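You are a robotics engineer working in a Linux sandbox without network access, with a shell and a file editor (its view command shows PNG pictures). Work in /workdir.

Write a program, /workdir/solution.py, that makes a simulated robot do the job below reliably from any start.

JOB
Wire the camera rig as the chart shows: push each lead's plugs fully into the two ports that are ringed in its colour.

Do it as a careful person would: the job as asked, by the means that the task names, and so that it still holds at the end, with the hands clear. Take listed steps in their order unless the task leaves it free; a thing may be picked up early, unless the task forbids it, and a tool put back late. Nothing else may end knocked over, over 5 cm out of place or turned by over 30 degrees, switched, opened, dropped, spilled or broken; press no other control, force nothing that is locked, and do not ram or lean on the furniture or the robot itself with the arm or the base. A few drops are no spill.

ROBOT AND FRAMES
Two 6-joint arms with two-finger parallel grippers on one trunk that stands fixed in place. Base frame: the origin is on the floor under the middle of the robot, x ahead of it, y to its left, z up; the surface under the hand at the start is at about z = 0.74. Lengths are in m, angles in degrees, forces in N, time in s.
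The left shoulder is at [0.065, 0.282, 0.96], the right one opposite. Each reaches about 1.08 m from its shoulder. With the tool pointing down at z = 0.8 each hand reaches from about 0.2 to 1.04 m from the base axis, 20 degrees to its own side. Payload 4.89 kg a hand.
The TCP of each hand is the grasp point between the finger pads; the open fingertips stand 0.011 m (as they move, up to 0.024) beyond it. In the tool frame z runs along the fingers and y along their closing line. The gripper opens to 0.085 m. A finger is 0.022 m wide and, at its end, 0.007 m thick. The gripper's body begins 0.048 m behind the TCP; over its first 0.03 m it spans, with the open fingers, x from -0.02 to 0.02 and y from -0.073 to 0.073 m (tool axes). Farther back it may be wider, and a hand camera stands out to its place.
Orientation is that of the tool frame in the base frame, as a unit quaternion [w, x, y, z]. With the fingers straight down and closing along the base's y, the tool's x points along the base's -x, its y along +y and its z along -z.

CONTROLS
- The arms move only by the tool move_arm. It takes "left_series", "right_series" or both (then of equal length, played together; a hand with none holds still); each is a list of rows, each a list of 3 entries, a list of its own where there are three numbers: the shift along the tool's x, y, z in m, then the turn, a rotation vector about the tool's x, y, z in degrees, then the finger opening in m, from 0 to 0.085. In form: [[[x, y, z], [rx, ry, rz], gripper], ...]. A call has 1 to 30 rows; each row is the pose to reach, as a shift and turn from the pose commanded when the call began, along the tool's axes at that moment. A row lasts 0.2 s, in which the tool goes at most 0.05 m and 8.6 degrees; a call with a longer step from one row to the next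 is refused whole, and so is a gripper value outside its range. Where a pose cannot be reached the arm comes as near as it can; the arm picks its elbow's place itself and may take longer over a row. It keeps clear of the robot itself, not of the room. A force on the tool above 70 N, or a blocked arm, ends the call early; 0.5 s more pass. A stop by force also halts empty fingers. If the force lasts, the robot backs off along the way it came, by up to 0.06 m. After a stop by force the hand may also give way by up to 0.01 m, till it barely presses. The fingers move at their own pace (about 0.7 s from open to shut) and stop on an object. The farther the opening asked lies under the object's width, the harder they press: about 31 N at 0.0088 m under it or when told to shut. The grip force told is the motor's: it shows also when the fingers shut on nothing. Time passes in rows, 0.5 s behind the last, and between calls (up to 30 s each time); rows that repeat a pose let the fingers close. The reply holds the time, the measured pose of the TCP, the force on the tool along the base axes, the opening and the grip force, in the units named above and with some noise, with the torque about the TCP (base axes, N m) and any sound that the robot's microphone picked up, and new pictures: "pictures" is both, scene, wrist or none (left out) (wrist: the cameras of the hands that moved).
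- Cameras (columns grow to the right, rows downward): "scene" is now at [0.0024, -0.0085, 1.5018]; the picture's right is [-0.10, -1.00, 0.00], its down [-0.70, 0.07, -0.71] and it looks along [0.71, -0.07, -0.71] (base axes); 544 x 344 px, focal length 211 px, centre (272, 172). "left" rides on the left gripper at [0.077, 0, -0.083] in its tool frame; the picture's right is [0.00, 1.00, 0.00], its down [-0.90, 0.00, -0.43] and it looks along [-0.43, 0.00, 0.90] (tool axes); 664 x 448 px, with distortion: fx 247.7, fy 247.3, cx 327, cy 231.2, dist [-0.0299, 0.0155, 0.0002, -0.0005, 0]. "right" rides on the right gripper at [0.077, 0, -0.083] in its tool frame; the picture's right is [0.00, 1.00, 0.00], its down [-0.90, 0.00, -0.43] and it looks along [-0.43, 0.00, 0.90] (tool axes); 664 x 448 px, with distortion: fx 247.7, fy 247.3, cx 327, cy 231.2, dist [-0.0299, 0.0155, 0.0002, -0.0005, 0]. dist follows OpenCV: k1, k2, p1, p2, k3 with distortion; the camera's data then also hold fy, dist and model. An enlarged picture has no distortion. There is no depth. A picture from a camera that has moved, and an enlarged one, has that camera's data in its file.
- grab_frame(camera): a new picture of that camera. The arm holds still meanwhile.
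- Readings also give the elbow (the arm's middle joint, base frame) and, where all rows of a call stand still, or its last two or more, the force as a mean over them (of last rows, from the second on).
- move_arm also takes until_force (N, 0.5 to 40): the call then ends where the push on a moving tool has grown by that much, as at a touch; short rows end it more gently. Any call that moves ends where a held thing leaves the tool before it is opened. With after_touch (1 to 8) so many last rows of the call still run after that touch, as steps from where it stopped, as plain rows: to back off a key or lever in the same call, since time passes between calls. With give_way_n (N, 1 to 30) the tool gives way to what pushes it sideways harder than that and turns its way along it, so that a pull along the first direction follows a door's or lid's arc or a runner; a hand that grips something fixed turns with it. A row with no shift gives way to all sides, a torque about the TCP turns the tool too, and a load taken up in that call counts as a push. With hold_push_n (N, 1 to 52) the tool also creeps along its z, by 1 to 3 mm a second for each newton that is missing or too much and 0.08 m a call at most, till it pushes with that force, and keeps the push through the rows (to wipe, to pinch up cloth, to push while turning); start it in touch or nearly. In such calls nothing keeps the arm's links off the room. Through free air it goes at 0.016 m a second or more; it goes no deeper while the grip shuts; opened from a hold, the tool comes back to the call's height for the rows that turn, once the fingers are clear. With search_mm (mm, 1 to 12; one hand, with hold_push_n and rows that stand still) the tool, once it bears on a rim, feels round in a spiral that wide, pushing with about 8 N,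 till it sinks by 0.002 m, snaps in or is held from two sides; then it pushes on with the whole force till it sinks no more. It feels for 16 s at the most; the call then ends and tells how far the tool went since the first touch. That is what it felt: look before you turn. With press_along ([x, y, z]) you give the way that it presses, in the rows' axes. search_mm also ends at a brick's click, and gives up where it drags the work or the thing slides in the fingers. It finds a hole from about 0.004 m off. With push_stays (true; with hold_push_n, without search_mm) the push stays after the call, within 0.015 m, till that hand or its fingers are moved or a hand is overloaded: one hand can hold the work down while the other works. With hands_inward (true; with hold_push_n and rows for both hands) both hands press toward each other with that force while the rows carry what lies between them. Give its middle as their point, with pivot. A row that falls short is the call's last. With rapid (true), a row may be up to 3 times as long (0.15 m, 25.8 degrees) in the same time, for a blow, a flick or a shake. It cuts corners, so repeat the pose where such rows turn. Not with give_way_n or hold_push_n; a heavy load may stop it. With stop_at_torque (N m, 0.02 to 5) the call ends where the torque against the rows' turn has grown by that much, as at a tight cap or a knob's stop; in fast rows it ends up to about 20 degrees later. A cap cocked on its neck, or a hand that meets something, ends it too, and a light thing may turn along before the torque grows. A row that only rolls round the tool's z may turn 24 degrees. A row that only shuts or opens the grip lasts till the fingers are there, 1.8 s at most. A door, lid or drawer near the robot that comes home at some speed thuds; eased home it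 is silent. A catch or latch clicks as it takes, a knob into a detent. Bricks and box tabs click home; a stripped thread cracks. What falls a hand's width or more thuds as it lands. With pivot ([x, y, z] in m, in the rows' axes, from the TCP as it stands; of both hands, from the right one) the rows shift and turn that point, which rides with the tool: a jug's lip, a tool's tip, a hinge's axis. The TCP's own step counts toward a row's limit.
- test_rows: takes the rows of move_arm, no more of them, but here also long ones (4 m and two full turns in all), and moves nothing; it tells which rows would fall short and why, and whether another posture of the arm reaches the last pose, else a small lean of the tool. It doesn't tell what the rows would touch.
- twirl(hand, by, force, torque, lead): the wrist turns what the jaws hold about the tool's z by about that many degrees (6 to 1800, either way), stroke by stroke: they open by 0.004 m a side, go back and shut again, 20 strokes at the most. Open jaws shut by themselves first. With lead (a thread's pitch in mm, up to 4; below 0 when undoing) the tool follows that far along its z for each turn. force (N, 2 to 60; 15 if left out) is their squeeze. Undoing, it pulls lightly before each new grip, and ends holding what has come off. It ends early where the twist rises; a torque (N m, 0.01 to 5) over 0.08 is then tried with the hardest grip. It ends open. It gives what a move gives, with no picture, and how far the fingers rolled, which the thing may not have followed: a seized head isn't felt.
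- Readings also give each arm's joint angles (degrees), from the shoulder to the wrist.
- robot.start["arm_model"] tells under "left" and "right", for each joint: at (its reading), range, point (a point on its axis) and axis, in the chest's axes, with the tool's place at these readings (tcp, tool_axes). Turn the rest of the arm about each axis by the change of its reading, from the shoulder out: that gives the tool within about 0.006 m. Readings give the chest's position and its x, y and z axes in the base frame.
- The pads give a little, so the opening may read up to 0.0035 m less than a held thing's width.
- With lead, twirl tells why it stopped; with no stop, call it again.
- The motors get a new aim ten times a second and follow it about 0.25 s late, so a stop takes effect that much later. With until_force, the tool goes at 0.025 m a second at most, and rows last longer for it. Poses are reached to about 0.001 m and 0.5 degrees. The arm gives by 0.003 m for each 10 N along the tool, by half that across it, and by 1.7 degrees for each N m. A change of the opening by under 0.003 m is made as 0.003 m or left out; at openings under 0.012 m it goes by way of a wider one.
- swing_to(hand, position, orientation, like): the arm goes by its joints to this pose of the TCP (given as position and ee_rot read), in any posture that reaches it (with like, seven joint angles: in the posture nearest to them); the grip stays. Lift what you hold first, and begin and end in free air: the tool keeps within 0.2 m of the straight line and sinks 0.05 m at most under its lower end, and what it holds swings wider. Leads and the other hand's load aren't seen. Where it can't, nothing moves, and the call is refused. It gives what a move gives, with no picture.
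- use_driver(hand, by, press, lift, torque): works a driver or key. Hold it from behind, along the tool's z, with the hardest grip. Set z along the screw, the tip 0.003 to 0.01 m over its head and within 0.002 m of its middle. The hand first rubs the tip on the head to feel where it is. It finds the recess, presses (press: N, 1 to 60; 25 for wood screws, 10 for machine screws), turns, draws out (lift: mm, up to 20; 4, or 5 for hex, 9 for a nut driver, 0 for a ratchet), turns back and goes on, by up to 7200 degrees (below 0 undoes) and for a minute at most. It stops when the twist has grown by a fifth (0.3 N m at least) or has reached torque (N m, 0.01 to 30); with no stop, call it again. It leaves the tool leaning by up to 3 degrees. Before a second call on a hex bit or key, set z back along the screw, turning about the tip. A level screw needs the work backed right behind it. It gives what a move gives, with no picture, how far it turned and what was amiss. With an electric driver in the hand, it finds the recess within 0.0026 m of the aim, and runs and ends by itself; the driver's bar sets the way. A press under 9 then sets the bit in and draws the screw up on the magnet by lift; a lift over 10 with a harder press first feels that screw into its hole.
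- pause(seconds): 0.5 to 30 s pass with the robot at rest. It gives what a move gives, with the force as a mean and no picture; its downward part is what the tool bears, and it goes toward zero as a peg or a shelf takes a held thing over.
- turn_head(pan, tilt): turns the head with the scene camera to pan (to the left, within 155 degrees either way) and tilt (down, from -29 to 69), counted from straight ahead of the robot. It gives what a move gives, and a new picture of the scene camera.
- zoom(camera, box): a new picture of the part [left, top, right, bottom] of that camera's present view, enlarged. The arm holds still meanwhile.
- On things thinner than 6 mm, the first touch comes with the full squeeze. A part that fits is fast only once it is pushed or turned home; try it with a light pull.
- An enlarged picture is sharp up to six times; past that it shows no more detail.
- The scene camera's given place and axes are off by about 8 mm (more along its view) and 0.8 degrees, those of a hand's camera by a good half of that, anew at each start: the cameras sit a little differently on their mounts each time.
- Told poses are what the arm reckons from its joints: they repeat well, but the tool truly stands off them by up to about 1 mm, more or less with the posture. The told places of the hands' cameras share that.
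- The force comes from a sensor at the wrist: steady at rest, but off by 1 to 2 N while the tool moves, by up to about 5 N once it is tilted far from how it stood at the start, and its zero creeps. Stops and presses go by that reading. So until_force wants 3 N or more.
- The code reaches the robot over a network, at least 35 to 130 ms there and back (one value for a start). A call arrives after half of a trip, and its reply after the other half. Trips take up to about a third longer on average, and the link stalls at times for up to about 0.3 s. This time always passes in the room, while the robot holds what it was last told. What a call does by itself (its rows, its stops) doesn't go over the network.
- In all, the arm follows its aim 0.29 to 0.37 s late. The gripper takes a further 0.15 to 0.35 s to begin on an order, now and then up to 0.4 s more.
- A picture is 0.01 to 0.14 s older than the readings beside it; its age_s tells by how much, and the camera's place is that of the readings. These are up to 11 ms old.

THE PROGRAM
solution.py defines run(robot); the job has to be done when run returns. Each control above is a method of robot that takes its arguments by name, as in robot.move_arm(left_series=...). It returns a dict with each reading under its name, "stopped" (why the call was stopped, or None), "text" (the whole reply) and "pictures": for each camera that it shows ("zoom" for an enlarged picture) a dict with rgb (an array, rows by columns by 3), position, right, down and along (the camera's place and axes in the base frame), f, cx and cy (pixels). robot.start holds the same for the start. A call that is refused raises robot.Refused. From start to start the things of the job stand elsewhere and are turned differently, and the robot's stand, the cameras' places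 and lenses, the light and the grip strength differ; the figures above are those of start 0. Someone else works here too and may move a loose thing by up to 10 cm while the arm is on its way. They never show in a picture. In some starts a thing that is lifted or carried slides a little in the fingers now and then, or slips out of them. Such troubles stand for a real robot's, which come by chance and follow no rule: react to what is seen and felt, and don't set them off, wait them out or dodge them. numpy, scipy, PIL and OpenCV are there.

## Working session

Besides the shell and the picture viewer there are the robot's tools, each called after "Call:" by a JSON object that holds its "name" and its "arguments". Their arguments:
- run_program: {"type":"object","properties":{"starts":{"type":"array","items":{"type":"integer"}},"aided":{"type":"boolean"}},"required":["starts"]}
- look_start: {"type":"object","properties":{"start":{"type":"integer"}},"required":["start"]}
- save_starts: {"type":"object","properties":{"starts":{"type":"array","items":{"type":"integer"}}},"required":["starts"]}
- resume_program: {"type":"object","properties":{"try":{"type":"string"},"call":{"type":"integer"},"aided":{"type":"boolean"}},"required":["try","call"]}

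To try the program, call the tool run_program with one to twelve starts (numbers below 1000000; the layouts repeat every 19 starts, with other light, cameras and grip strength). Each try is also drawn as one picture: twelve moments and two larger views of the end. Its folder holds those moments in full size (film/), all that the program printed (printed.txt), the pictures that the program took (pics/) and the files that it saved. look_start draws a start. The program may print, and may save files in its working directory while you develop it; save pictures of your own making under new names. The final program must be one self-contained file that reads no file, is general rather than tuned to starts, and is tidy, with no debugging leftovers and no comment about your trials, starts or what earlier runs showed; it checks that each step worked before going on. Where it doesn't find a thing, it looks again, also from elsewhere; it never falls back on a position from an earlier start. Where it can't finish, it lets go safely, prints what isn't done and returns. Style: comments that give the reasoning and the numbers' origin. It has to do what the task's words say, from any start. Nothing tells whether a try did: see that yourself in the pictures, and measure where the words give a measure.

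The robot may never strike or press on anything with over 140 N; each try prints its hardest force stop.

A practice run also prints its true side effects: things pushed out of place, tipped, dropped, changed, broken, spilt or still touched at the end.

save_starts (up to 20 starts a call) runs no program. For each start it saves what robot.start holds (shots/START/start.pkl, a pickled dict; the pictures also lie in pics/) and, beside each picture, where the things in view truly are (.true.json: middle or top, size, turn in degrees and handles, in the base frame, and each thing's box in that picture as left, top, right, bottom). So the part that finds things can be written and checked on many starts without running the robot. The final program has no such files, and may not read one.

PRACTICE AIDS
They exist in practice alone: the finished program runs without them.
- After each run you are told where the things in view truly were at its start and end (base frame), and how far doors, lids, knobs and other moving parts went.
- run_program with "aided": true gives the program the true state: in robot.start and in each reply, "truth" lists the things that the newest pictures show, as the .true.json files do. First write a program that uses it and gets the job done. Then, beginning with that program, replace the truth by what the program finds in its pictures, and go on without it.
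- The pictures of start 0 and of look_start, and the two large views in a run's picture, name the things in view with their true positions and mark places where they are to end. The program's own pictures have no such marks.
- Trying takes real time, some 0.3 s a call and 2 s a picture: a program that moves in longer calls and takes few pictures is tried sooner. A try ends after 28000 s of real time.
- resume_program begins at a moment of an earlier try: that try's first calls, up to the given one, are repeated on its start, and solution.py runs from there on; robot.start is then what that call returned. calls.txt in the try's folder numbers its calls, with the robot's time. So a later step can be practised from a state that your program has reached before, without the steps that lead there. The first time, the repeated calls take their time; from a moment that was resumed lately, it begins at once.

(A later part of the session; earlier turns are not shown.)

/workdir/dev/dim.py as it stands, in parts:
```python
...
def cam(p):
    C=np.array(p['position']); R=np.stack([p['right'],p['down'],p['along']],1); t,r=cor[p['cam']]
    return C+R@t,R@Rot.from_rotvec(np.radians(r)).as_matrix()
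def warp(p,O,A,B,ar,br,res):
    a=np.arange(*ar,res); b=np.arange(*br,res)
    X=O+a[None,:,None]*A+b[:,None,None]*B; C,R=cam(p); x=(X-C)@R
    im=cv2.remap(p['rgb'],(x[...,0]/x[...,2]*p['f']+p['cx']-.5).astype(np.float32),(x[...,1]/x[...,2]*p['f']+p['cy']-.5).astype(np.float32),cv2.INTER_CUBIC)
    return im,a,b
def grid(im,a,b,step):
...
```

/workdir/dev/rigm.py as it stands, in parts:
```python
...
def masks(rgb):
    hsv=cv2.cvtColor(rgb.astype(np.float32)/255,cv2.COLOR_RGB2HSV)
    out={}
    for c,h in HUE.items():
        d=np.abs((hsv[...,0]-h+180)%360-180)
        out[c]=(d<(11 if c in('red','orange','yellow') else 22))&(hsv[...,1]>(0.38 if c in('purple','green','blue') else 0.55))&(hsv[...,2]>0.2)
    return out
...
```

View /workdir/dev/m1.png

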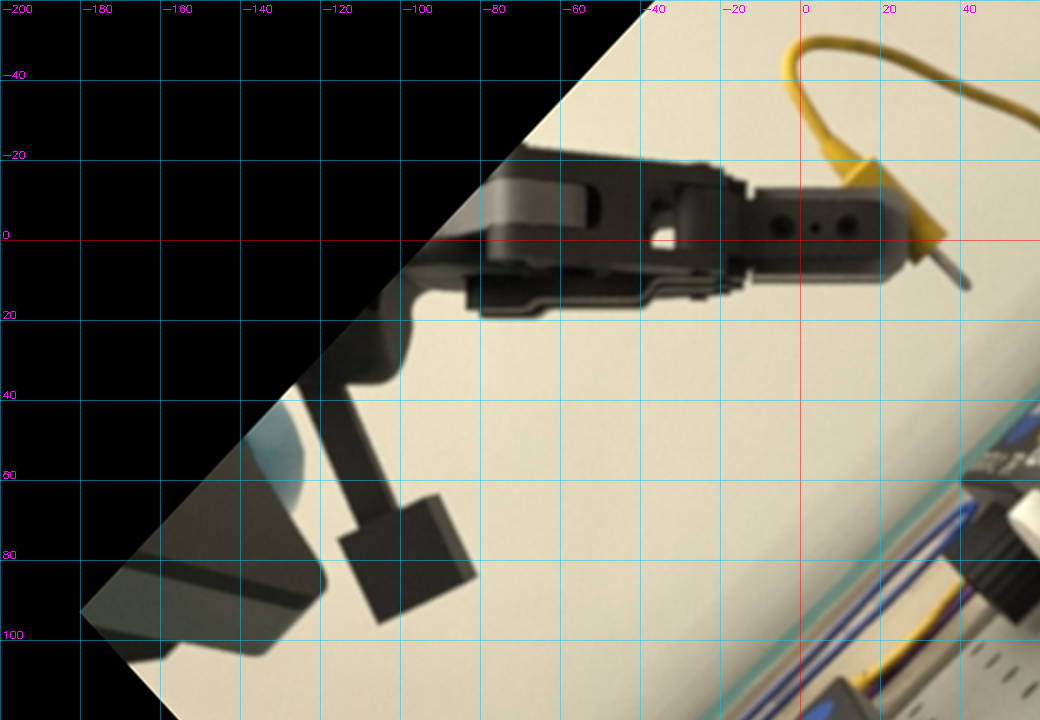

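```bash
cd /workdir; cat >> dev/dim.py <<'EOF'
L=pickle.load(open('runs/004_start0/log.pkl','rb'))
yaw=np.radians(-1.297); A=np.array([np.sin(yaw),-np.cos(yaw),0]); B=-np.array([np.cos(yaw),np.sin(yaw),0])
O=np.array([0.7518,-0.0405,0.7805])
ims=[]
for dz in(0,-0.03):
    im,a,b=warp(L[4],O+[0,0,dz],A,B,(-0.24,0.24),(-0.24,0.08),0.0006); ims.append(grid(im,a,b,0.04))
cv2.imwrite('dev/m1.png',np.hstack(ims)[...,::-1])
L=pickle.load(open('runs/007_start0/log.pkl','rb'))
im,a,b=warp(L[1],O+A*0.16,-B,np.array([0,0,-1.]),(-0.08,0.24),(-0.05,0.06),0.0004)
a1=cv2.imread('dev/m1.png'); im=grid(im,a,b,0.02)[...,::-1]
cv2.imwrite('dev/m1.png',np.vstack([a1,np.pad(im,((0,0),(0,a1.shape[1]-im.shape[1]),(0,0)))]))
EOF
python3 dev/dim.py
```

```text
(no output)
```

View /workdir/dev/m1.png

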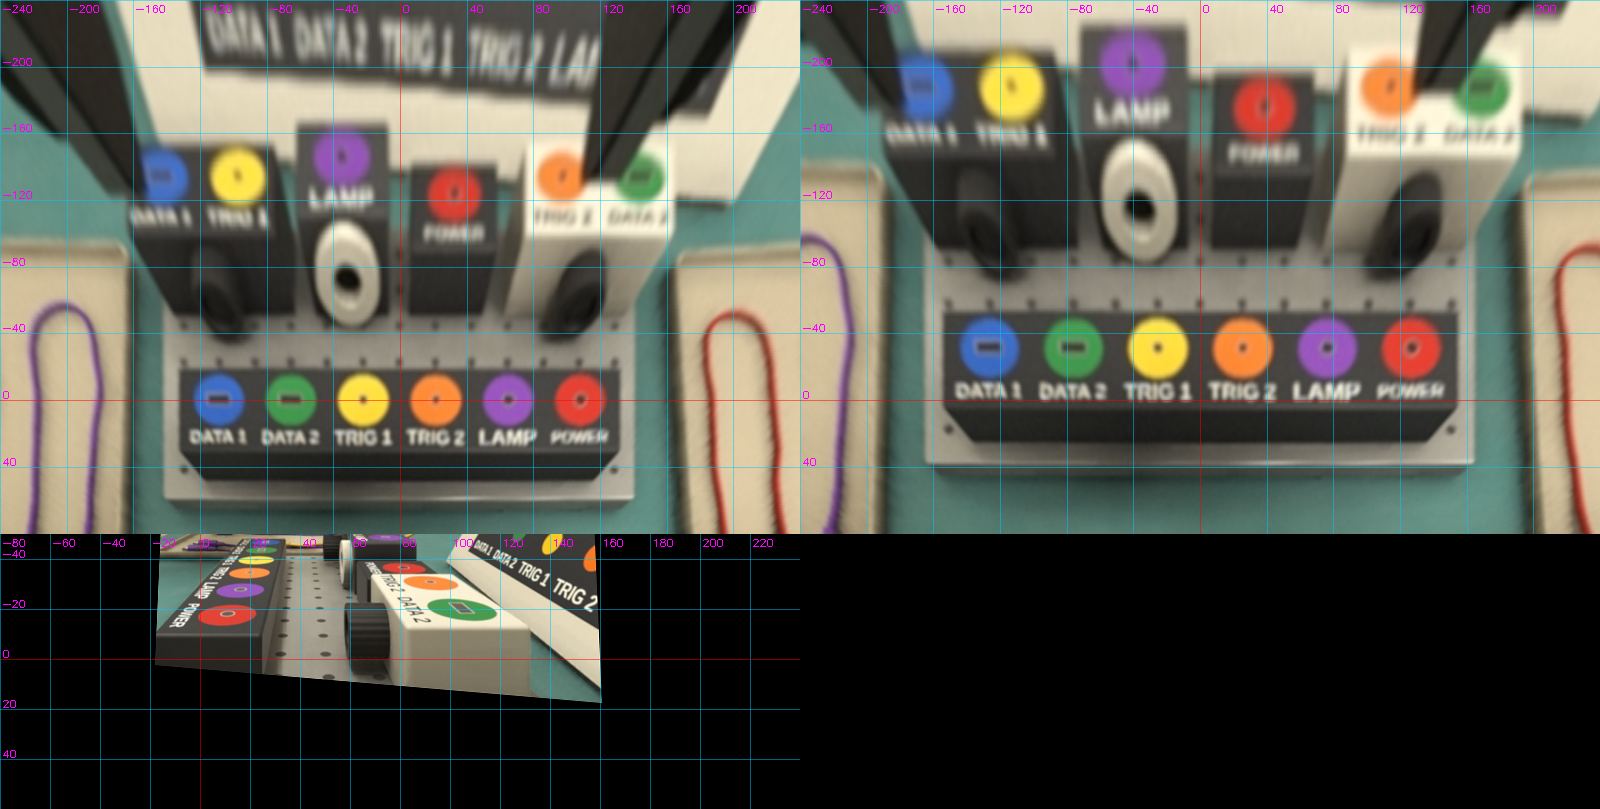

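```bash
mkdir -p /workdir/src; cd /workdir/src; cat > a_head.py <<'EOF'
"""Wire the camera rig: each lead goes into the two ports that are ringed in its colour.

The plugs lie flat and the ports face up, so a plug is taken by a corner of the pads with the
tool leaning about 45 degrees one way, and pushed in with the tool leaning as much the other way.
Such a grip lets the plug swivel under a side load of 2 to 3 N. That rules out feeling for the
hole, so the plug is aimed by sight: the holding hand's camera and the idle hand's camera, a
quarter turn apart, both see the plug and the rings, and so tell where the one is over the other.

The back row (the devices) is wired first and the front row (the hub) last, because the hand
reaches over the hub to get at the devices.

Lengths are in m, angles in degrees, forces in N.
"""
import itertools

import cv2
import numpy as np
from scipy.optimize import least_squares
from scipy.spatial.transform import Rotation

# Hue range and least saturation of each colour. In the hand cameras the hues lie at about 5, 23,
# 46, 130, 221 and 280, and shift by up to 10 with the light. The beige trays (saturation up to
# 0.35) and the teal mat (hue 154 to 179) set the limits for yellow and for green.
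COLOURS = {
    "red": (-14, 13, 0.48),
    "orange": (14, 33, 0.55),
    "yellow": (36, 64, 0.55),
    "green": (95, 149, 0.40),
    "blue": (207, 243, 0.40),
    "purple": (252, 310, 0.30),
}
MAT = (150, 200, 0.15)

# The plugs, as measured in enlarged pictures: width and thickness of the body (equal where it is
# round), width and length of the metal tip. Behind the body a boot tapers to the cord.
PLUGS = {
    "blue": (0.016, 0.012, 0.012, 0.010),
    "green": (0.016, 0.012, 0.012, 0.010),
    "yellow": (0.012, 0.012, 0.0035, 0.014),
    "orange": (0.012, 0.012, 0.0035, 0.014),
    "purple": (0.012, 0.012, 0.0055, 0.010),
    "red": (0.012, 0.012, 0.0055, 0.010),
}
BODY = 0.028
BOOT = 0.010

# The rig, as measured in pictures, in its own frame: origin amid the hub's rings, x toward the
# devices, y along the hub. The ports themselves are measured anew at each start.
RING_RADIUS = 0.015
HUB_HEIGHT = 0.0405                                        # of the hub's top over the table
RIG_BOXES = np.array([
    [[-0.041, -0.164, -0.05], [0.142, 0.164, -0.028]],     # plate
    [[-0.031, -0.132, -0.05], [0.019, 0.132, 0.0]],        # hub
    [[0.064, -0.158, -0.05], [0.132, 0.158, 0.012]],       # devices, with their lenses
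    [[0.070, 0.005, -0.05], [0.132, 0.058, 0.018]],        # lamp
])
CHART_FOOT = 0.165      # the chart stands no nearer than this behind the hub's rings,
CHART_LEAN = 0.33       # leans back by this much for each m of height
CHART_HEIGHT = 0.27     # and is this high

# The far corner of a nearly shut pad in the tool frame (half a finger's width, and the 0.024 m
# that the tips stand beyond the TCP), and how far behind the body's face the pads take a plug:
# from 0.016 m on, the pads' other corner stays off the port's face.
PAD_X, PAD_Z = 0.011, 0.0235
GRIP_BACK = 0.019
FULLY_OPEN = 0.085

TABLE_GUESS = 0.74      # from the task; serves only until the rings are measured
UP = np.array([0.0, 0.0, 1.0])
TOOL_DOWN = np.diag([-1.0, 1.0, -1.0])


class Setback(Exception):
    """A step did not work; the message says what was seen or felt."""


# ---------------------------------------------------------------- geometry

def unit(v):
    return v / np.linalg.norm(v, axis=-1, keepdims=True)


def turn(axis, degrees):
    return cv2.Rodrigues(np.asarray(axis, float) * np.radians(degrees))[0]


def heading(v):
    return np.degrees(np.arctan2(v[1], v[0]))


def tool_axes(yaw, lean):
    """The tool pointing down, leant toward +x by `lean`, then turned about the vertical."""
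    return turn(UP, yaw) @ turn([0, 1, 0], -lean) @ TOOL_DOWN


class Pose:
    """A rigid placement: position p and axes R (as columns)."""

    def __init__(self, p=(0.0, 0.0, 0.0), R=np.eye(3)):
        self.p, self.R = np.array(p, float), np.array(R, float)

    @staticmethod
    def of(step):
        """From a shift and a rotation vector in radians."""
        return Pose(step[:3], cv2.Rodrigues(np.array(step[3:6], float))[0])

    def __matmul__(self, other):
        return Pose(self.p + self.R @ other.p, self.R @ other.R)

    def inverse(self):
        return Pose(-self.R.T @ self.p, self.R.T)

    def place(self, points):
        return np.asarray(points) @ self.R.T + self.p

    def local(self, points):
        return (np.asarray(points) - self.p) @ self.R

    def shifted(self, shift):
        return Pose(self.p + shift, self.R)

    def step_to(self, other):
        """The shift and rotation vector, in this pose's axes, that lead to the other pose."""
        return np.r_[self.local(other.p), Rotation.from_matrix(self.R.T @ other.R).as_rotvec()]

    def gap_to(self, other):
        """Distance and angle to the other pose."""
        step = self.step_to(other)
        return np.linalg.norm(step[:3]), np.degrees(np.linalg.norm(step[3:]))

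    def toward(self, other, share):
        return self @ Pose.of(self.step_to(other) * share)


def box_distance(points, low, high):
    """Signed distance of points from a box that lies along the axes."""
    beyond = np.maximum(low - points, points - high)
    return np.linalg.norm(np.maximum(beyond, 0), axis=-1) + np.minimum(beyond.max(-1), 0)


def circle(radius, count):
    angles = np.arange(count) * 2 * np.pi / count
    return radius * np.c_[np.cos(angles), np.sin(angles), np.zeros(count)]
EOF
cat > b_vision.py <<'EOF'


# ---------------------------------------------------------------- pictures

def sample(image, uv):
    """Bilinear values of a picture at an array of pixels; zero outside it."""
    flat = np.clip(uv.reshape(-1, 2), -9, 9999).astype(np.float32)
    padded = np.zeros((-(-len(flat) // 1024) * 1024, 2), np.float32)    # remap wants a 2D map
    padded[:len(flat)] = flat
    values = cv2.remap(image, padded.reshape(-1, 1024, 2), None, cv2.INTER_LINEAR)
    return values.reshape(-1, *image.shape[2:])[:len(flat)].reshape(uv.shape[:-1] + image.shape[2:])


def camera_pose(picture):
    axes = np.stack([picture["right"], picture["down"], picture["along"]], 1)
    return Pose(picture["position"], Rotation.from_matrix(axes).as_matrix())


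class View:
    """A picture without distortion, and where it was taken from."""

    def __init__(self, picture, camera, mount_error=Pose()):
        self.camera = camera
        self.rgb = picture["rgb"].astype(np.float32) / 255
        self.hsv = cv2.cvtColor(cv2.GaussianBlur(self.rgb, (0, 0), 0.6), cv2.COLOR_RGB2HSV)
        self.told = camera_pose(picture)
        self.pose = self.told @ mount_error
        self.f = picture["f"]
        self.centre = np.array([picture["cx"], picture["cy"]]) - 0.5    # to pixel indices
        self.size = np.array(self.rgb.shape[1::-1])
        self.masks = {}

    def project(self, points, pose=None):
        seen = (pose or self.pose).local(points)
        return seen[..., :2] / np.maximum(seen[..., 2:], 1e-3) * self.f + self.centre

    def rays(self, uv):
        flat = (np.asarray(uv) - self.centre) / self.f
        return unit(np.concatenate([flat, np.ones_like(flat[..., :1])], -1) @ self.pose.R.T)

    def at_height(self, uv, z):
        rays = self.rays(uv)
        return self.pose.p + rays * (z - self.pose.p[2]) / np.minimum(rays[..., 2:], -1e-3)

    def pixels_per_m(self, point):
        return self.f / self.pose.local(point)[2]

    def shows(self, uv, margin=0):
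        return np.all((uv > margin) & (uv < self.size - 1 - margin), -1)

    def mask(self, colour):
        if colour not in self.masks:
            low, high, saturation = COLOURS.get(colour, MAT)
            hue, sat, value = np.moveaxis(self.hsv, -1, 0)
            # Black parts have a random hue, so some absolute colourfulness is asked for too.
            fits = ((hue - low) % 360 <= high - low) & (sat > saturation) & (sat * value > 0.06)
            self.masks[colour] = fits.astype(np.float32)
        return self.masks[colour]

    def from_above(self, image, middle, reach, cell):
        """The image laid on the level plane through `middle`, and the place of each cell."""
        steps = np.arange(-reach, reach, cell)
        grid = middle + np.stack(np.meshgrid(steps, steps, [0.0], indexing="ij"), -1)[:, :, 0]
        return sample(image, self.project(grid)), grid

    def edges(self, colour, uv, normals, reach):
        """Where the colour ends along each outward normal, within `reach` pixels of uv."""
        steps = np.arange(-np.ceil(reach) - 3, np.ceil(reach) + 3.1, 0.5)
        inside = sample(self.mask(colour), uv[:, None] + steps[:, None] * normals[:, None])
        sums = np.cumsum(inside, 1)
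        drop = (2 * sums[:, 6:-6] - sums[:, :-12] - sums[:, 12:]) / 6      # 3 px before - after
        best = np.argmax(drop - 0.2 * np.abs(steps[6:-6]) / reach, 1)
        rough = uv + (steps[6:-6][best] + 0.25)[:, None] * normals
        # The mask's border depends on its thresholds. The true edge lies where the blur has mixed
        # the colours of both sides equally; the sum of the inner colour's shares finds that place.
        across = np.arange(-3.5, 3.6, 0.5)
        profile = sample(self.rgb, rough[:, None] + across[:, None] * normals[:, None])
        inner, outer = profile[:, :2].mean(1), profile[:, -2:].mean(1)
        contrast = np.maximum(np.sum((inner - outer) ** 2, 1), 1e-6)
        share = np.einsum("nkc,nc->nk", profile - outer[:, None], inner - outer) / contrast[:, None]
        offset = np.clip(share, 0, 1).sum(1) * 0.5 - 3.75
        found = (drop[np.arange(len(uv)), best] > 0.7) & self.shows(rough, 4)
        return rough + offset[:, None] * normals, found


# ---------------------------------------------------------------- the rig

def ring_blobs(view, z):
    """Colour and middle of each blob that would be a round ring if it lay at height z."""
    blobs = []
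    for colour in COLOURS:
        mask = cv2.morphologyEx(view.mask(colour).astype(np.uint8), cv2.MORPH_CLOSE, np.ones((3, 3)))
        for contour in cv2.findContours(mask, cv2.RETR_EXTERNAL, cv2.CHAIN_APPROX_NONE)[0]:
            if len(contour) < 16:
                continue
            flat = view.at_height(contour[:, 0], z)[:, :2].astype(np.float32)
            middle, sides, _ = cv2.minAreaRect(flat)
            filled = cv2.contourArea(flat) > 0.6 * sides[0] * sides[1]      # a disc fills 0.79
            if filled and 1.35 * RING_RADIUS < min(sides) and max(sides) < 2.8 * RING_RADIUS:
                blobs.append((colour, np.array([*middle, z])))
    return blobs


def ring_rows(blobs):
    """The hub's and the devices' rings among the blobs, by (colour, row), or None.

    Of each colour the hub's ring is the nearest to the robot and the device's the next: the
    chart's dots lie behind both. Both rows have to come out straight.
    """
    if not blobs:
        return None
    middle = np.median([point for _, point in blobs], 0)
    rings = {}
    for colour in COLOURS:
        points = [p for c, p in blobs if c == colour and np.linalg.norm(p - middle) < 0.25]
        if len(points) < 2:
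            return None
        rings[colour, "hub"], rings[colour, "device"] = sorted(points, key=lambda p: p[0])[:2]
    for row in ("hub", "device"):
        points = np.array([rings[colour, row][:2] for colour in COLOURS])
        if np.linalg.svd(points - points.mean(0))[1][1] > 0.03:
            return None
    return rings


def ring_edges(view, colour, middle, reach):
    """Points of a ring's rim (from its middle), the edges seen near them, and their normals."""
    rim = circle(RING_RADIUS, 40)
    uv = view.project(middle + rim)
    along = unit(np.roll(uv, -1, 0) - np.roll(uv, 1, 0))
    normals = np.c_[along[:, 1], -along[:, 0]]
    normals *= np.sign(np.sum(normals * (uv - uv.mean(0))))
    seen, found = view.edges(colour, uv, normals, max(2, reach * view.pixels_per_m(middle)))
    return rim[found], seen[found], normals[found]


class Rig:
    """Where the rig stands, where its ports are on it, and which of them are plugged."""

    # Told tool poses are off by up to 1 mm and 0.1 degrees with the posture, so each view is
    # allowed a nudge of its own. Edges are found to about 0.1 mm, but their errors go together
    # along a ring, so they are trusted less.
    NUDGE = np.r_[[0.0006] * 3, np.radians([0.12] * 3)]
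    MOUNT = np.r_[[0.006] * 3, np.radians([0.8] * 3)]
    EDGE = 0.0003

    def __init__(self, rings):
        self.plugged = set()
        self.set_rings(rings)

    def set_rings(self, rings):
        hub = np.array([rings[colour, "hub"] for colour in COLOURS])
        along = np.linalg.svd(hub[:, :2] - hub[:, :2].mean(0))[2][0]
        self.pose = Pose(hub.mean(0), turn(UP, heading(along * np.sign(along[1])) - 90))
        self.ports = {key: self.pose.local(point) for key, point in rings.items()}

    def port(self, key):
        return self.pose.place(self.ports[key])

    def rings(self):
        return np.array([self.port(key) for key in self.ports])

    def table(self):
        return self.pose.p[2] - HUB_HEIGHT

    def gather(self, view, reach):
        """The ring edges of a view: ring number, rim point, pixel, and weighted normal."""
        parts = []
        for number, key in enumerate(self.ports):
            middle = self.port(key)
            rim, seen, normals = ring_edges(view, key[0], middle, reach)
            weighted = normals / (view.pixels_per_m(middle) * self.EDGE)
            parts.append((np.full(len(rim), number), rim, seen, weighted))
        return [np.concatenate(column) for column in zip(*parts)]

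    def calibrate(self, views):
        """Fit the rings and each camera's mounting error to views from several sides."""
        cameras = sorted({view.camera for view in views})
        mounts = {camera: np.zeros(6) for camera in cameras}
        blobs = [ring_blobs(view, self.pose.p[2] + 0.005) for view in views]

        def blob_middles(index, _):
            """As gather does, but from the blobs, which are found from much farther off."""
            view, rows = views[index], []
            for colour, point in blobs[index]:
                for number, key in enumerate(self.ports):
                    if key[0] == colour and np.linalg.norm(point - self.port(key)) < 0.045:
                        rows += [(number, np.zeros(3), view.project(point), normal)
                                 for normal in np.eye(2) / (view.pixels_per_m(point) * 0.001)]
            if not rows:
                raise Setback("a view of the rig shows no ring")
            return [np.array(column) for column in zip(*rows)]

        def rim_edges(index, reach):
            return self.gather(views[index], reach)

        for finder, reach in ((blob_middles, 0), (rim_edges, 0.004), (rim_edges, 0.0012)):
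            marks = [finder(index, reach) for index in range(len(views))]
            start = self.rings()
            first_nudge = start.size + 6 * len(cameras)

            def unpack(x):
                mount = dict(zip(cameras, x[start.size:first_nudge].reshape(-1, 6) * self.MOUNT))
                nudges = x[first_nudge:].reshape(-1, 6) * self.NUDGE
                poses = [view.told @ Pose.of(mount[view.camera] + nudge)
                         for view, nudge in zip(views, nudges)]
                return start + x[:start.size].reshape(-1, 3) * 0.02, mount, poses

            def misfit(x):
                rings, _, poses = unpack(x)
                return np.concatenate([x] + [
                    np.sum((view.project(rings[number] + rim, pose) - seen) * normals, 1)
                    for view, pose, (number, rim, seen, normals) in zip(views, poses, marks)])

            guess = np.r_[np.zeros(start.size), *(mounts[c] / self.MOUNT for c in cameras),
                          np.zeros(6 * len(views))]
            fit = least_squares(misfit, guess, loss="soft_l1", x_scale="jac", max_nfev=25)
            rings, mounts, poses = unpack(fit.x)
            self.set_rings(dict(zip(self.ports, rings)))
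            for view, pose in zip(views, poses):
                view.pose = pose
        good = np.abs(fit.fun[len(guess):]) < 1.5
        counts = np.bincount(np.concatenate([m[0] for m in marks])[good], minlength=len(self.ports))
        note("calibrate", counts, "rms", np.sqrt(np.mean(fit.fun[len(guess):][good] ** 2)) * self.EDGE * 1000, good.mean(), "nudges", np.abs(fit.x[first_nudge:]).max())  #DEV
        if counts.min() < 60 or good.mean() < 0.8:
            raise Setback("the views of the rings do not agree")
        return {camera: Pose.of(mount) for camera, mount in mounts.items()}

    def register(self, views):
        """Fit the rig's place, and a nudge for each view, to the rings. True if they fit."""
        before, bases = self.pose, [view.pose for view in views]
        local = np.array(list(self.ports.values()))
        x = np.zeros(3 + 6 * len(views))

        def unpack(x):
            rig = before @ Pose.of([x[0] * 0.002, x[1] * 0.002, 0, 0, 0, x[2] * 0.005])
            nudges = x[3:].reshape(-1, 6) * self.NUDGE
            return rig, [base @ Pose.of(nudge) for base, nudge in zip(bases, nudges)]

        def misfit(x):
            rig, poses = unpack(x)
            rings = rig.place(local)
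            return np.concatenate([x] + [
                np.sum((view.project(rings[number] + rim, pose) - seen) * normals, 1)
                for view, pose, (number, rim, seen, normals) in zip(views, poses, marks)])

        for reach in (0.004, 0.0015, 0.0008):
            marks = [self.gather(view, reach) for view in views]
            fit = least_squares(misfit, x, loss="soft_l1", f_scale=0.7, max_nfev=15)
            x = fit.x
            self.pose, poses = unpack(x)
            for view, pose in zip(views, poses):
                view.pose = pose
        good = np.split(np.abs(fit.fun[len(x):]) < 1, np.cumsum([len(m[0]) for m in marks])[:-1])
        # A ring counts when 15 of its 40 rim points fit; chance edges reach about a third of that.
        whole = [np.sum(np.bincount(m[0][g], minlength=1) >= 15) for m, g in zip(marks, good)]
        note("register", whole, [int(g.sum()) for g in good], "rig", x[:3].round(2), "nudges", x[3:].round(1))  #DEV
        if max(whole) >= 2 and sum(whole) >= len(views) + 1:
            return True
        self.pose = before
        for view, base in zip(views, bases):
            view.pose = base
        return False

    def find_again(self, view):
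        """Find a rig that was moved: try the poses that put two of its rings on two blobs."""
        blobs = ring_blobs(view, self.pose.p[2] + 0.005)
        pairs = [(self.ports[key], point) for colour, point in blobs
                 for key in self.ports if key[0] == colour]
        best, most = None, 2
        for (own_a, seen_a), (own_b, seen_b) in itertools.combinations(pairs, 2):
            span = np.linalg.norm(own_a - own_b)
            if span > 0.04 and abs(span - np.linalg.norm(seen_a - seen_b)) < 0.01:
                axes = turn(UP, heading(seen_b - seen_a) - heading(own_b - own_a))
                pose = Pose([*(seen_a - axes @ own_a)[:2], self.pose.p[2]], axes)
                misses = np.array([np.linalg.norm((pose.place(a) - b)[:2]) for a, b in pairs])
                votes = np.sum(np.maximum(0, 1 - (misses / 0.015) ** 2))
                if votes > most and pose.gap_to(self.pose)[1] < 45:
                    best, most = pose, votes
        if best is None:
            return False
        before, self.pose = self.pose, best
        if self.register([view]):
            return True
        self.pose = before
        return False


# ---------------------------------------------------------------- the plugs

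class Plug:
    """The shape of a colour's plugs.

    In a plug's frame the origin is the middle of the face that meets the port, z runs along
    the tip and y across the wider side.
    """

    def __init__(self, colour):
        self.colour = colour
        self.width, self.thickness, tip_width, self.tip = PLUGS[colour]
        self.flat = self.width > self.thickness
        corners = np.array([[1, 1, 0], [-1, 1, 0], [-1, -1, 0], [1, -1, 0]]) / 2
        if self.flat:
            section = corners * [self.thickness, self.width, 0]
            tip = corners * [0.0045, tip_width, 0]
        else:
            section, tip = circle(self.width / 2, 32), circle(tip_width / 2, 12)
        self.parts = [
            np.r_[section, section - BODY * UP],
            np.r_[circle(0.0036, 16) - BODY * UP, circle(0.0022, 16) - (BODY + BOOT) * UP],
            np.r_[tip, tip + self.tip * UP],
        ]
        # A flat pattern (along, across) for the rough search: what is coloured, and what is not.
        side = self.width / 2 + (0.0035 if self.flat else 0.0025)
        self.coloured = np.array(
            [(s, t) for s in np.linspace(-0.002, 0.002 - BODY, 6) for t in (-0.004, 0, 0.004)]
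            + [(-BODY - s, 0) for s in (0.002, 0.004, 0.006, 0.008, 0.010, 0.012)])
        self.plain = np.array(
            [(s, t) for s in np.linspace(-0.002, 0.002 - BODY, 6) for t in (-side, side)]
            + [(s, t) for s in (0.004, 0.007) for t in (-0.004, 0, 0.004)]
            + [(-BODY - s, t) for s in (0.005, 0.008) for t in (-0.006, 0.006)])

    @staticmethod
    def frame(face, axis, across):
        across = unit(across - axis * (across @ axis))
        return Pose(face, np.c_[np.cross(across, axis), across, axis])

    def likeness(self, views, faces, axes, hand=None):
        """For each guess, how well the pattern fits the colour: 1 at best, 0 for no likeness."""
        total = 0
        for view in views:
            sides = unit(np.cross(axes, faces - view.pose.p))
            shares = []
            for pattern in (self.coloured, self.plain):
                points = (faces[:, None] + pattern[:, :1] * axes[:, None]
                          + pattern[:, 1:] * sides[:, None])
                values = sample(view.mask(self.colour), view.project(points))
                free = ~hand.hides(view, points) if hand else np.ones(values.shape)
                shares.append((values * free).sum(1) / np.maximum(free.sum(1), len(pattern) / 2))
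            total = total + shares[0] - shares[1]
        return total / len(views)

    def search(self, views, middles, axes, hand=None):
        """The best of the guesses at the body's middle and axis, improved by random steps."""
        dice = np.random.default_rng(0)
        for spread in (1.0, 0.7, 0.45, 0.3, 0.15, 0):
            scores = self.likeness(views, middles + axes * BODY / 2, axes, hand)
            kept = np.repeat(np.argsort(-scores)[:30], 30)
            score = scores[kept[0]]
            steps = dice.normal(size=(2, len(kept), 3)) * spread
            steps[:, ::30] = 0
            middles, axes = middles[kept] + steps[0] * 0.002, unit(axes[kept] + steps[1] * 0.15)
        return middles[0] + axes[0] * BODY / 2, axes[0], score

    def outline(self, view, pose, hand):
        """Points of the body's and the boot's silhouette that should show, and their normals."""
        corners = [view.project(pose.place(part)).astype(np.float32) for part in self.parts]
        hulls = [cv2.convexHull(uv, returnPoints=False)[:, 0] for uv in corners]
        scale = view.pixels_per_m(pose.p)
        points, normals = [], []
        for number in (0, 1):
            ring = np.r_[hulls[number], hulls[number][:1]]
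            uv, solid = corners[number][ring], self.parts[number][ring]
            run = np.r_[0, np.cumsum(np.linalg.norm(np.diff(uv, axis=0), axis=1))]
            stops = np.arange(0, run[-1], 0.001 * scale)
            on_part = np.stack([np.interp(stops, run, column) for column in solid.T], 1)
            pixels = view.project(pose.place(on_part))
            ahead, behind = unit(np.roll(pixels, -1, 0) - pixels), unit(pixels - np.roll(pixels, 1, 0))
            outward = unit(ahead + behind)[:, ::-1] * [1, -1]
            outward *= np.sign(np.sum(outward * (pixels - pixels.mean(0))))
            # Corners are rounded, the cord leaves the boot's end, and the parts cover each other.
            keep = (np.sum(ahead * behind, 1) > 0.9) & (on_part[:, 2] > 0.001 - BODY - BOOT)
            for other in {0, 1, 2} - {number}:
                hull = corners[other][hulls[other]]
                keep &= [cv2.pointPolygonTest(hull, tuple(p), True) < -0.0006 * scale for p in pixels]
            keep &= view.shows(pixels, 4)
            if hand:
                keep &= ~hand.hides(view, pose.place(on_part))
            points.append(on_part[keep])
            normals.append(outward[keep])
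        return np.concatenate(points), np.concatenate(normals)

    def fit(self, views, pose, hand=None, firm=0.0):
        """Fit the pose to the edges in the views; also the least share of an outline that fits.

        `firm` holds the plug's turn about its own axis, which a round plug does not show.
        """
        holds = np.r_[[1 / 0.004] * 3, [1 / 0.15] * 2, firm + (3 if self.flat else 300)]
        for reach in (0.003, 0.0018, 0.001, 0.0007):
            marks, counts = [], []
            for view in views:
                points, normals = self.outline(view, pose, hand)
                if len(points) < 12:
                    return pose, 0.0
                scale = view.pixels_per_m(pose.p)
                seen, found = view.edges(self.colour, view.project(pose.place(points)), normals,
                                         max(2, reach * scale))
                marks.append((points[found], seen[found], normals[found] / (scale * 0.0002)))
                counts.append(len(points))

            def misfit(step):
                moved = pose @ Pose.of(step)
                return np.concatenate([step * holds] + [
                    np.sum((view.project(moved.place(points)) - seen) * normals, 1)
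                    for view, (points, seen, normals) in zip(views, marks)])

            result = least_squares(misfit, np.zeros(6), loss="cauchy", f_scale=max(1, reach / 0.0008),
                                   x_scale=[0.001] * 3 + [0.05] * 3, max_nfev=15)
            pose = pose @ Pose.of(result.x)
        good = np.split(np.abs(result.fun[6:]) < 2, np.cumsum([len(m[0]) for m in marks])[:-1])
        self.last = marks, good, counts  #DEV
        return pose, min(g.sum() / count for g, count in zip(good, counts))

    def fit_lying(self, views, middle, table):
        """The pose of a loose plug that the first view shows in the direction of `middle`."""
        dice, count = np.random.default_rng(0), 12000
        # Most lie level on the table or a tray; some lie higher, or lean on something.
        raised = dice.random(count) < 0.5
        heights = table + np.where(raised, dice.uniform(0.006, 0.06, count), 0.009)
        ray = middle - views[0].pose.p
        middles = views[0].pose.p + np.outer((heights - views[0].pose.p[2]) / ray[2], ray)
        middles[:, :2] += dice.normal(size=(count, 2)) * 0.003
        yaws = dice.uniform(0, 2 * np.pi, count)
        axes = unit(np.c_[np.cos(yaws), np.sin(yaws), raised * dice.normal(size=count) * 0.6])
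        face, axis, _ = self.search(views, middles, axes)
        level = self.frame(face, axis, np.cross(UP, axis))
        rolls = (0, 90, 45, 135) if self.flat else (0,)
        return max((self.fit(views, level @ Pose(R=turn(UP, roll))) for roll in rolls),
                   key=lambda result: result[1])

    def blobs(self, view, middle, reach, hidden):
        """Middles of the blobs near `middle` that are as thick as a body, the likeliest first.

        `hidden` are sets of points; what lies behind their outlines is left out.
        """
        mask = view.mask(self.colour).copy()
        for points in hidden:
            hull = cv2.convexHull(np.round(view.project(points)).astype(np.int32))
            cv2.fillConvexPoly(mask, hull, 0)
        flat, grid = view.from_above(mask, middle, reach, 0.001)
        disc = cv2.getStructuringElement(cv2.MORPH_ELLIPSE, (8, 8))      # a cord is 4 mm thick
        thick = cv2.morphologyEx((flat > 0.5).astype(np.uint8), cv2.MORPH_OPEN, disc)
        count, labels = cv2.connectedComponents(thick)
        body_area, blobs = self.width * BODY * 1e6, []
        for label in range(1, count):
            cells = grid[labels == label]
            if 0.25 * body_area < len(cells) < 3.5 * body_area:
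                blobs.append((abs(np.log(len(cells) / body_area)), cells.mean(0)))
        return [point for _, point in sorted(blobs, key=lambda blob: blob[0])]


class Fingers:
    """Two fingers as they stand, to tell what they hide from the other hand's camera."""

    def __init__(self, side, tool, gap):
        self.side, self.tool, self.gap = side, tool, gap

    def hides(self, view, points):
        if view.camera == self.side:        # a hand's own camera looks along the gap
            return np.zeros(points.shape[:-1], bool)
        eye, points = self.tool.local(view.pose.p), self.tool.local(points)
        hidden = np.zeros(points.shape[:-1], bool)
        for depth in (0.0, 0.007, 0.014):   # through the nearer finger, with a margin of 1.5 mm
            y = np.sign(eye[1]) * (self.gap / 2 + depth)
            met = points + (eye - points) * ((y - points[..., 1:2]) / (eye[1] - points[..., 1:2]))
            hidden |= (np.abs(met[..., 0]) < PAD_X + 0.0015) & (met[..., 2] < PAD_Z + 0.0015)
        return hidden
EOF
cat > ../dev/t_vis.py <<'EOF'
import sys,pickle,time
src=''.join(open('/workdir/src/'+f).read() for f in('a_head.py','b_vision.py'))
note=print
exec(src)
np.set_printoptions(precision=4,suppress=True,linewidth=200)
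L=pickle.load(open('/workdir/runs/004_start0/log.pkl','rb'))
EOF
cat > ../dev/t1.py <<'EOF'
exec(open('/workdir/dev/t_vis.py').read())
def und(p):
    if 'dist' not in p: return p
    K=np.array([[p['f'],0,p['cx']-.5],[0,p['fy'],p['cy']-.5],[0,0,1]]); K2=K.copy(); K2[1,1]=K2[0,0]
    return dict(p,rgb=cv2.undistort(p['rgb'],K,p['dist'],None,K2))
for i in range(0,28,2):
    v=View(und(L[i]),L[i]['cam']); b=ring_blobs(v,0.785); print(i,len(b),ring_rows(b) is not None,end='; ')
idx=[4,5,7,9,11,17,25,27,29,31,24]
views=[View(und(L[i]),L[i]['cam']) for i in idx]
v=View(und(L[5]),'right'); b=ring_blobs(v,0.785); print(b)
t=time.time()
rings={}
P={'red':(-.109,-.032,.006),'orange':(-.022,-.091,.012),'yellow':(.022,.091,.012),'green':(.065,-.135,.012),'blue':(.109,.135,.012),'purple':(-.065,.032,.018)}
for c,(a,b,z) in P.items():
    rings[c,'hub']=np.array([.755,a-.04,.785]); rings[c,'device']=np.array([.88,b-.04,.785])
rig=Rig(rings)
try: m=rig.calibrate(views)
except Setback as e: print(e); raise
print(time.time()-t)
for k,p in rig.ports.items(): print(k,p)
print(rig.pose.p,heading(rig.pose.R[:,0]))
for c in m: s=Pose().step_to(m[c]); print(c,s[:3]*1000,np.degrees(s[3:]))
pickle.dump(({k:rig.port(k) for k in rig.ports},{c:(m[c].p,m[c].R) for c in m}),open('/workdir/dev/cal0.pkl','wb'))
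EOF
cd ..; python3 dev/t1.py
```

```text
0 9 False; 2 9 False; 4 11 False; 6 10 False; 8 13 True; 10 13 False; 12 10 False; 14 12 False; 16 11 False; 18 9 False; 20 9 False; 22 9 False; 24 12 True; 26 9 False; [('red', array([ 0.8734, -0.0696,  0.785 ])), ('red', array([ 0.7495, -0.1423,  0.785 ])), ('orange', array([ 0.8833, -0.1339,  0.785 ])), ('orange', array([ 0.7503, -0.0569,  0.785 ])), ('yellow', array([0.8864, 0.059 , 0.785 ])), ('yellow', array([ 0.751 , -0.0139,  0.785 ])), ('green', array([0.7516, 0.0286, 0.785 ])), ('blue', array([0.887 , 0.1025, 0.785 ])), ('blue', array([0.752 , 0.0715, 0.785 ])), ('purple', array([ 0.8967, -0.0031,  0.785 ])), ('purple', array([ 0.7498, -0.0996,  0.785 ]))]
calibrate [405 238 424 201 399 291 420 106 422 192 420 252] rms 0.14613591513394147 0.8662683823529411 nudges 4.284736173337714
5.41170597076416
('red', 'hub') [ 0.     -0.109   0.0003]
('red', 'device') [ 0.1133 -0.0317  0.0047]
('orange', 'hub') [-0.     -0.0218  0.0001]
('orange', 'device') [ 0.1138 -0.0913  0.0105]
('yellow', 'hub') [-0.      0.0218 -0.    ]
('yellow', 'device') [0.1133 0.0912 0.0103]
('green', 'hub') [ 0.      0.0654 -0.0003]
('green', 'device') [ 0.1153 -0.1355  0.0101]
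('blue', 'hub') [ 0.      0.109  -0.0003]
('blue', 'device') [0.1134 0.135  0.0098]
('purple', 'hub') [-0.     -0.0654  0.0002]
('purple', 'device') [0.1134 0.0318 0.0164]
[ 0.7512 -0.0405  0.7797] -1.5305413607946292
left [ 0.1444  2.1765 -4.9196] [ 1.2848 -0.2037 -0.1143]
right [-2.7558  1.7858 -0.2339] [ 1.1324 -0.4463  0.4137]
```

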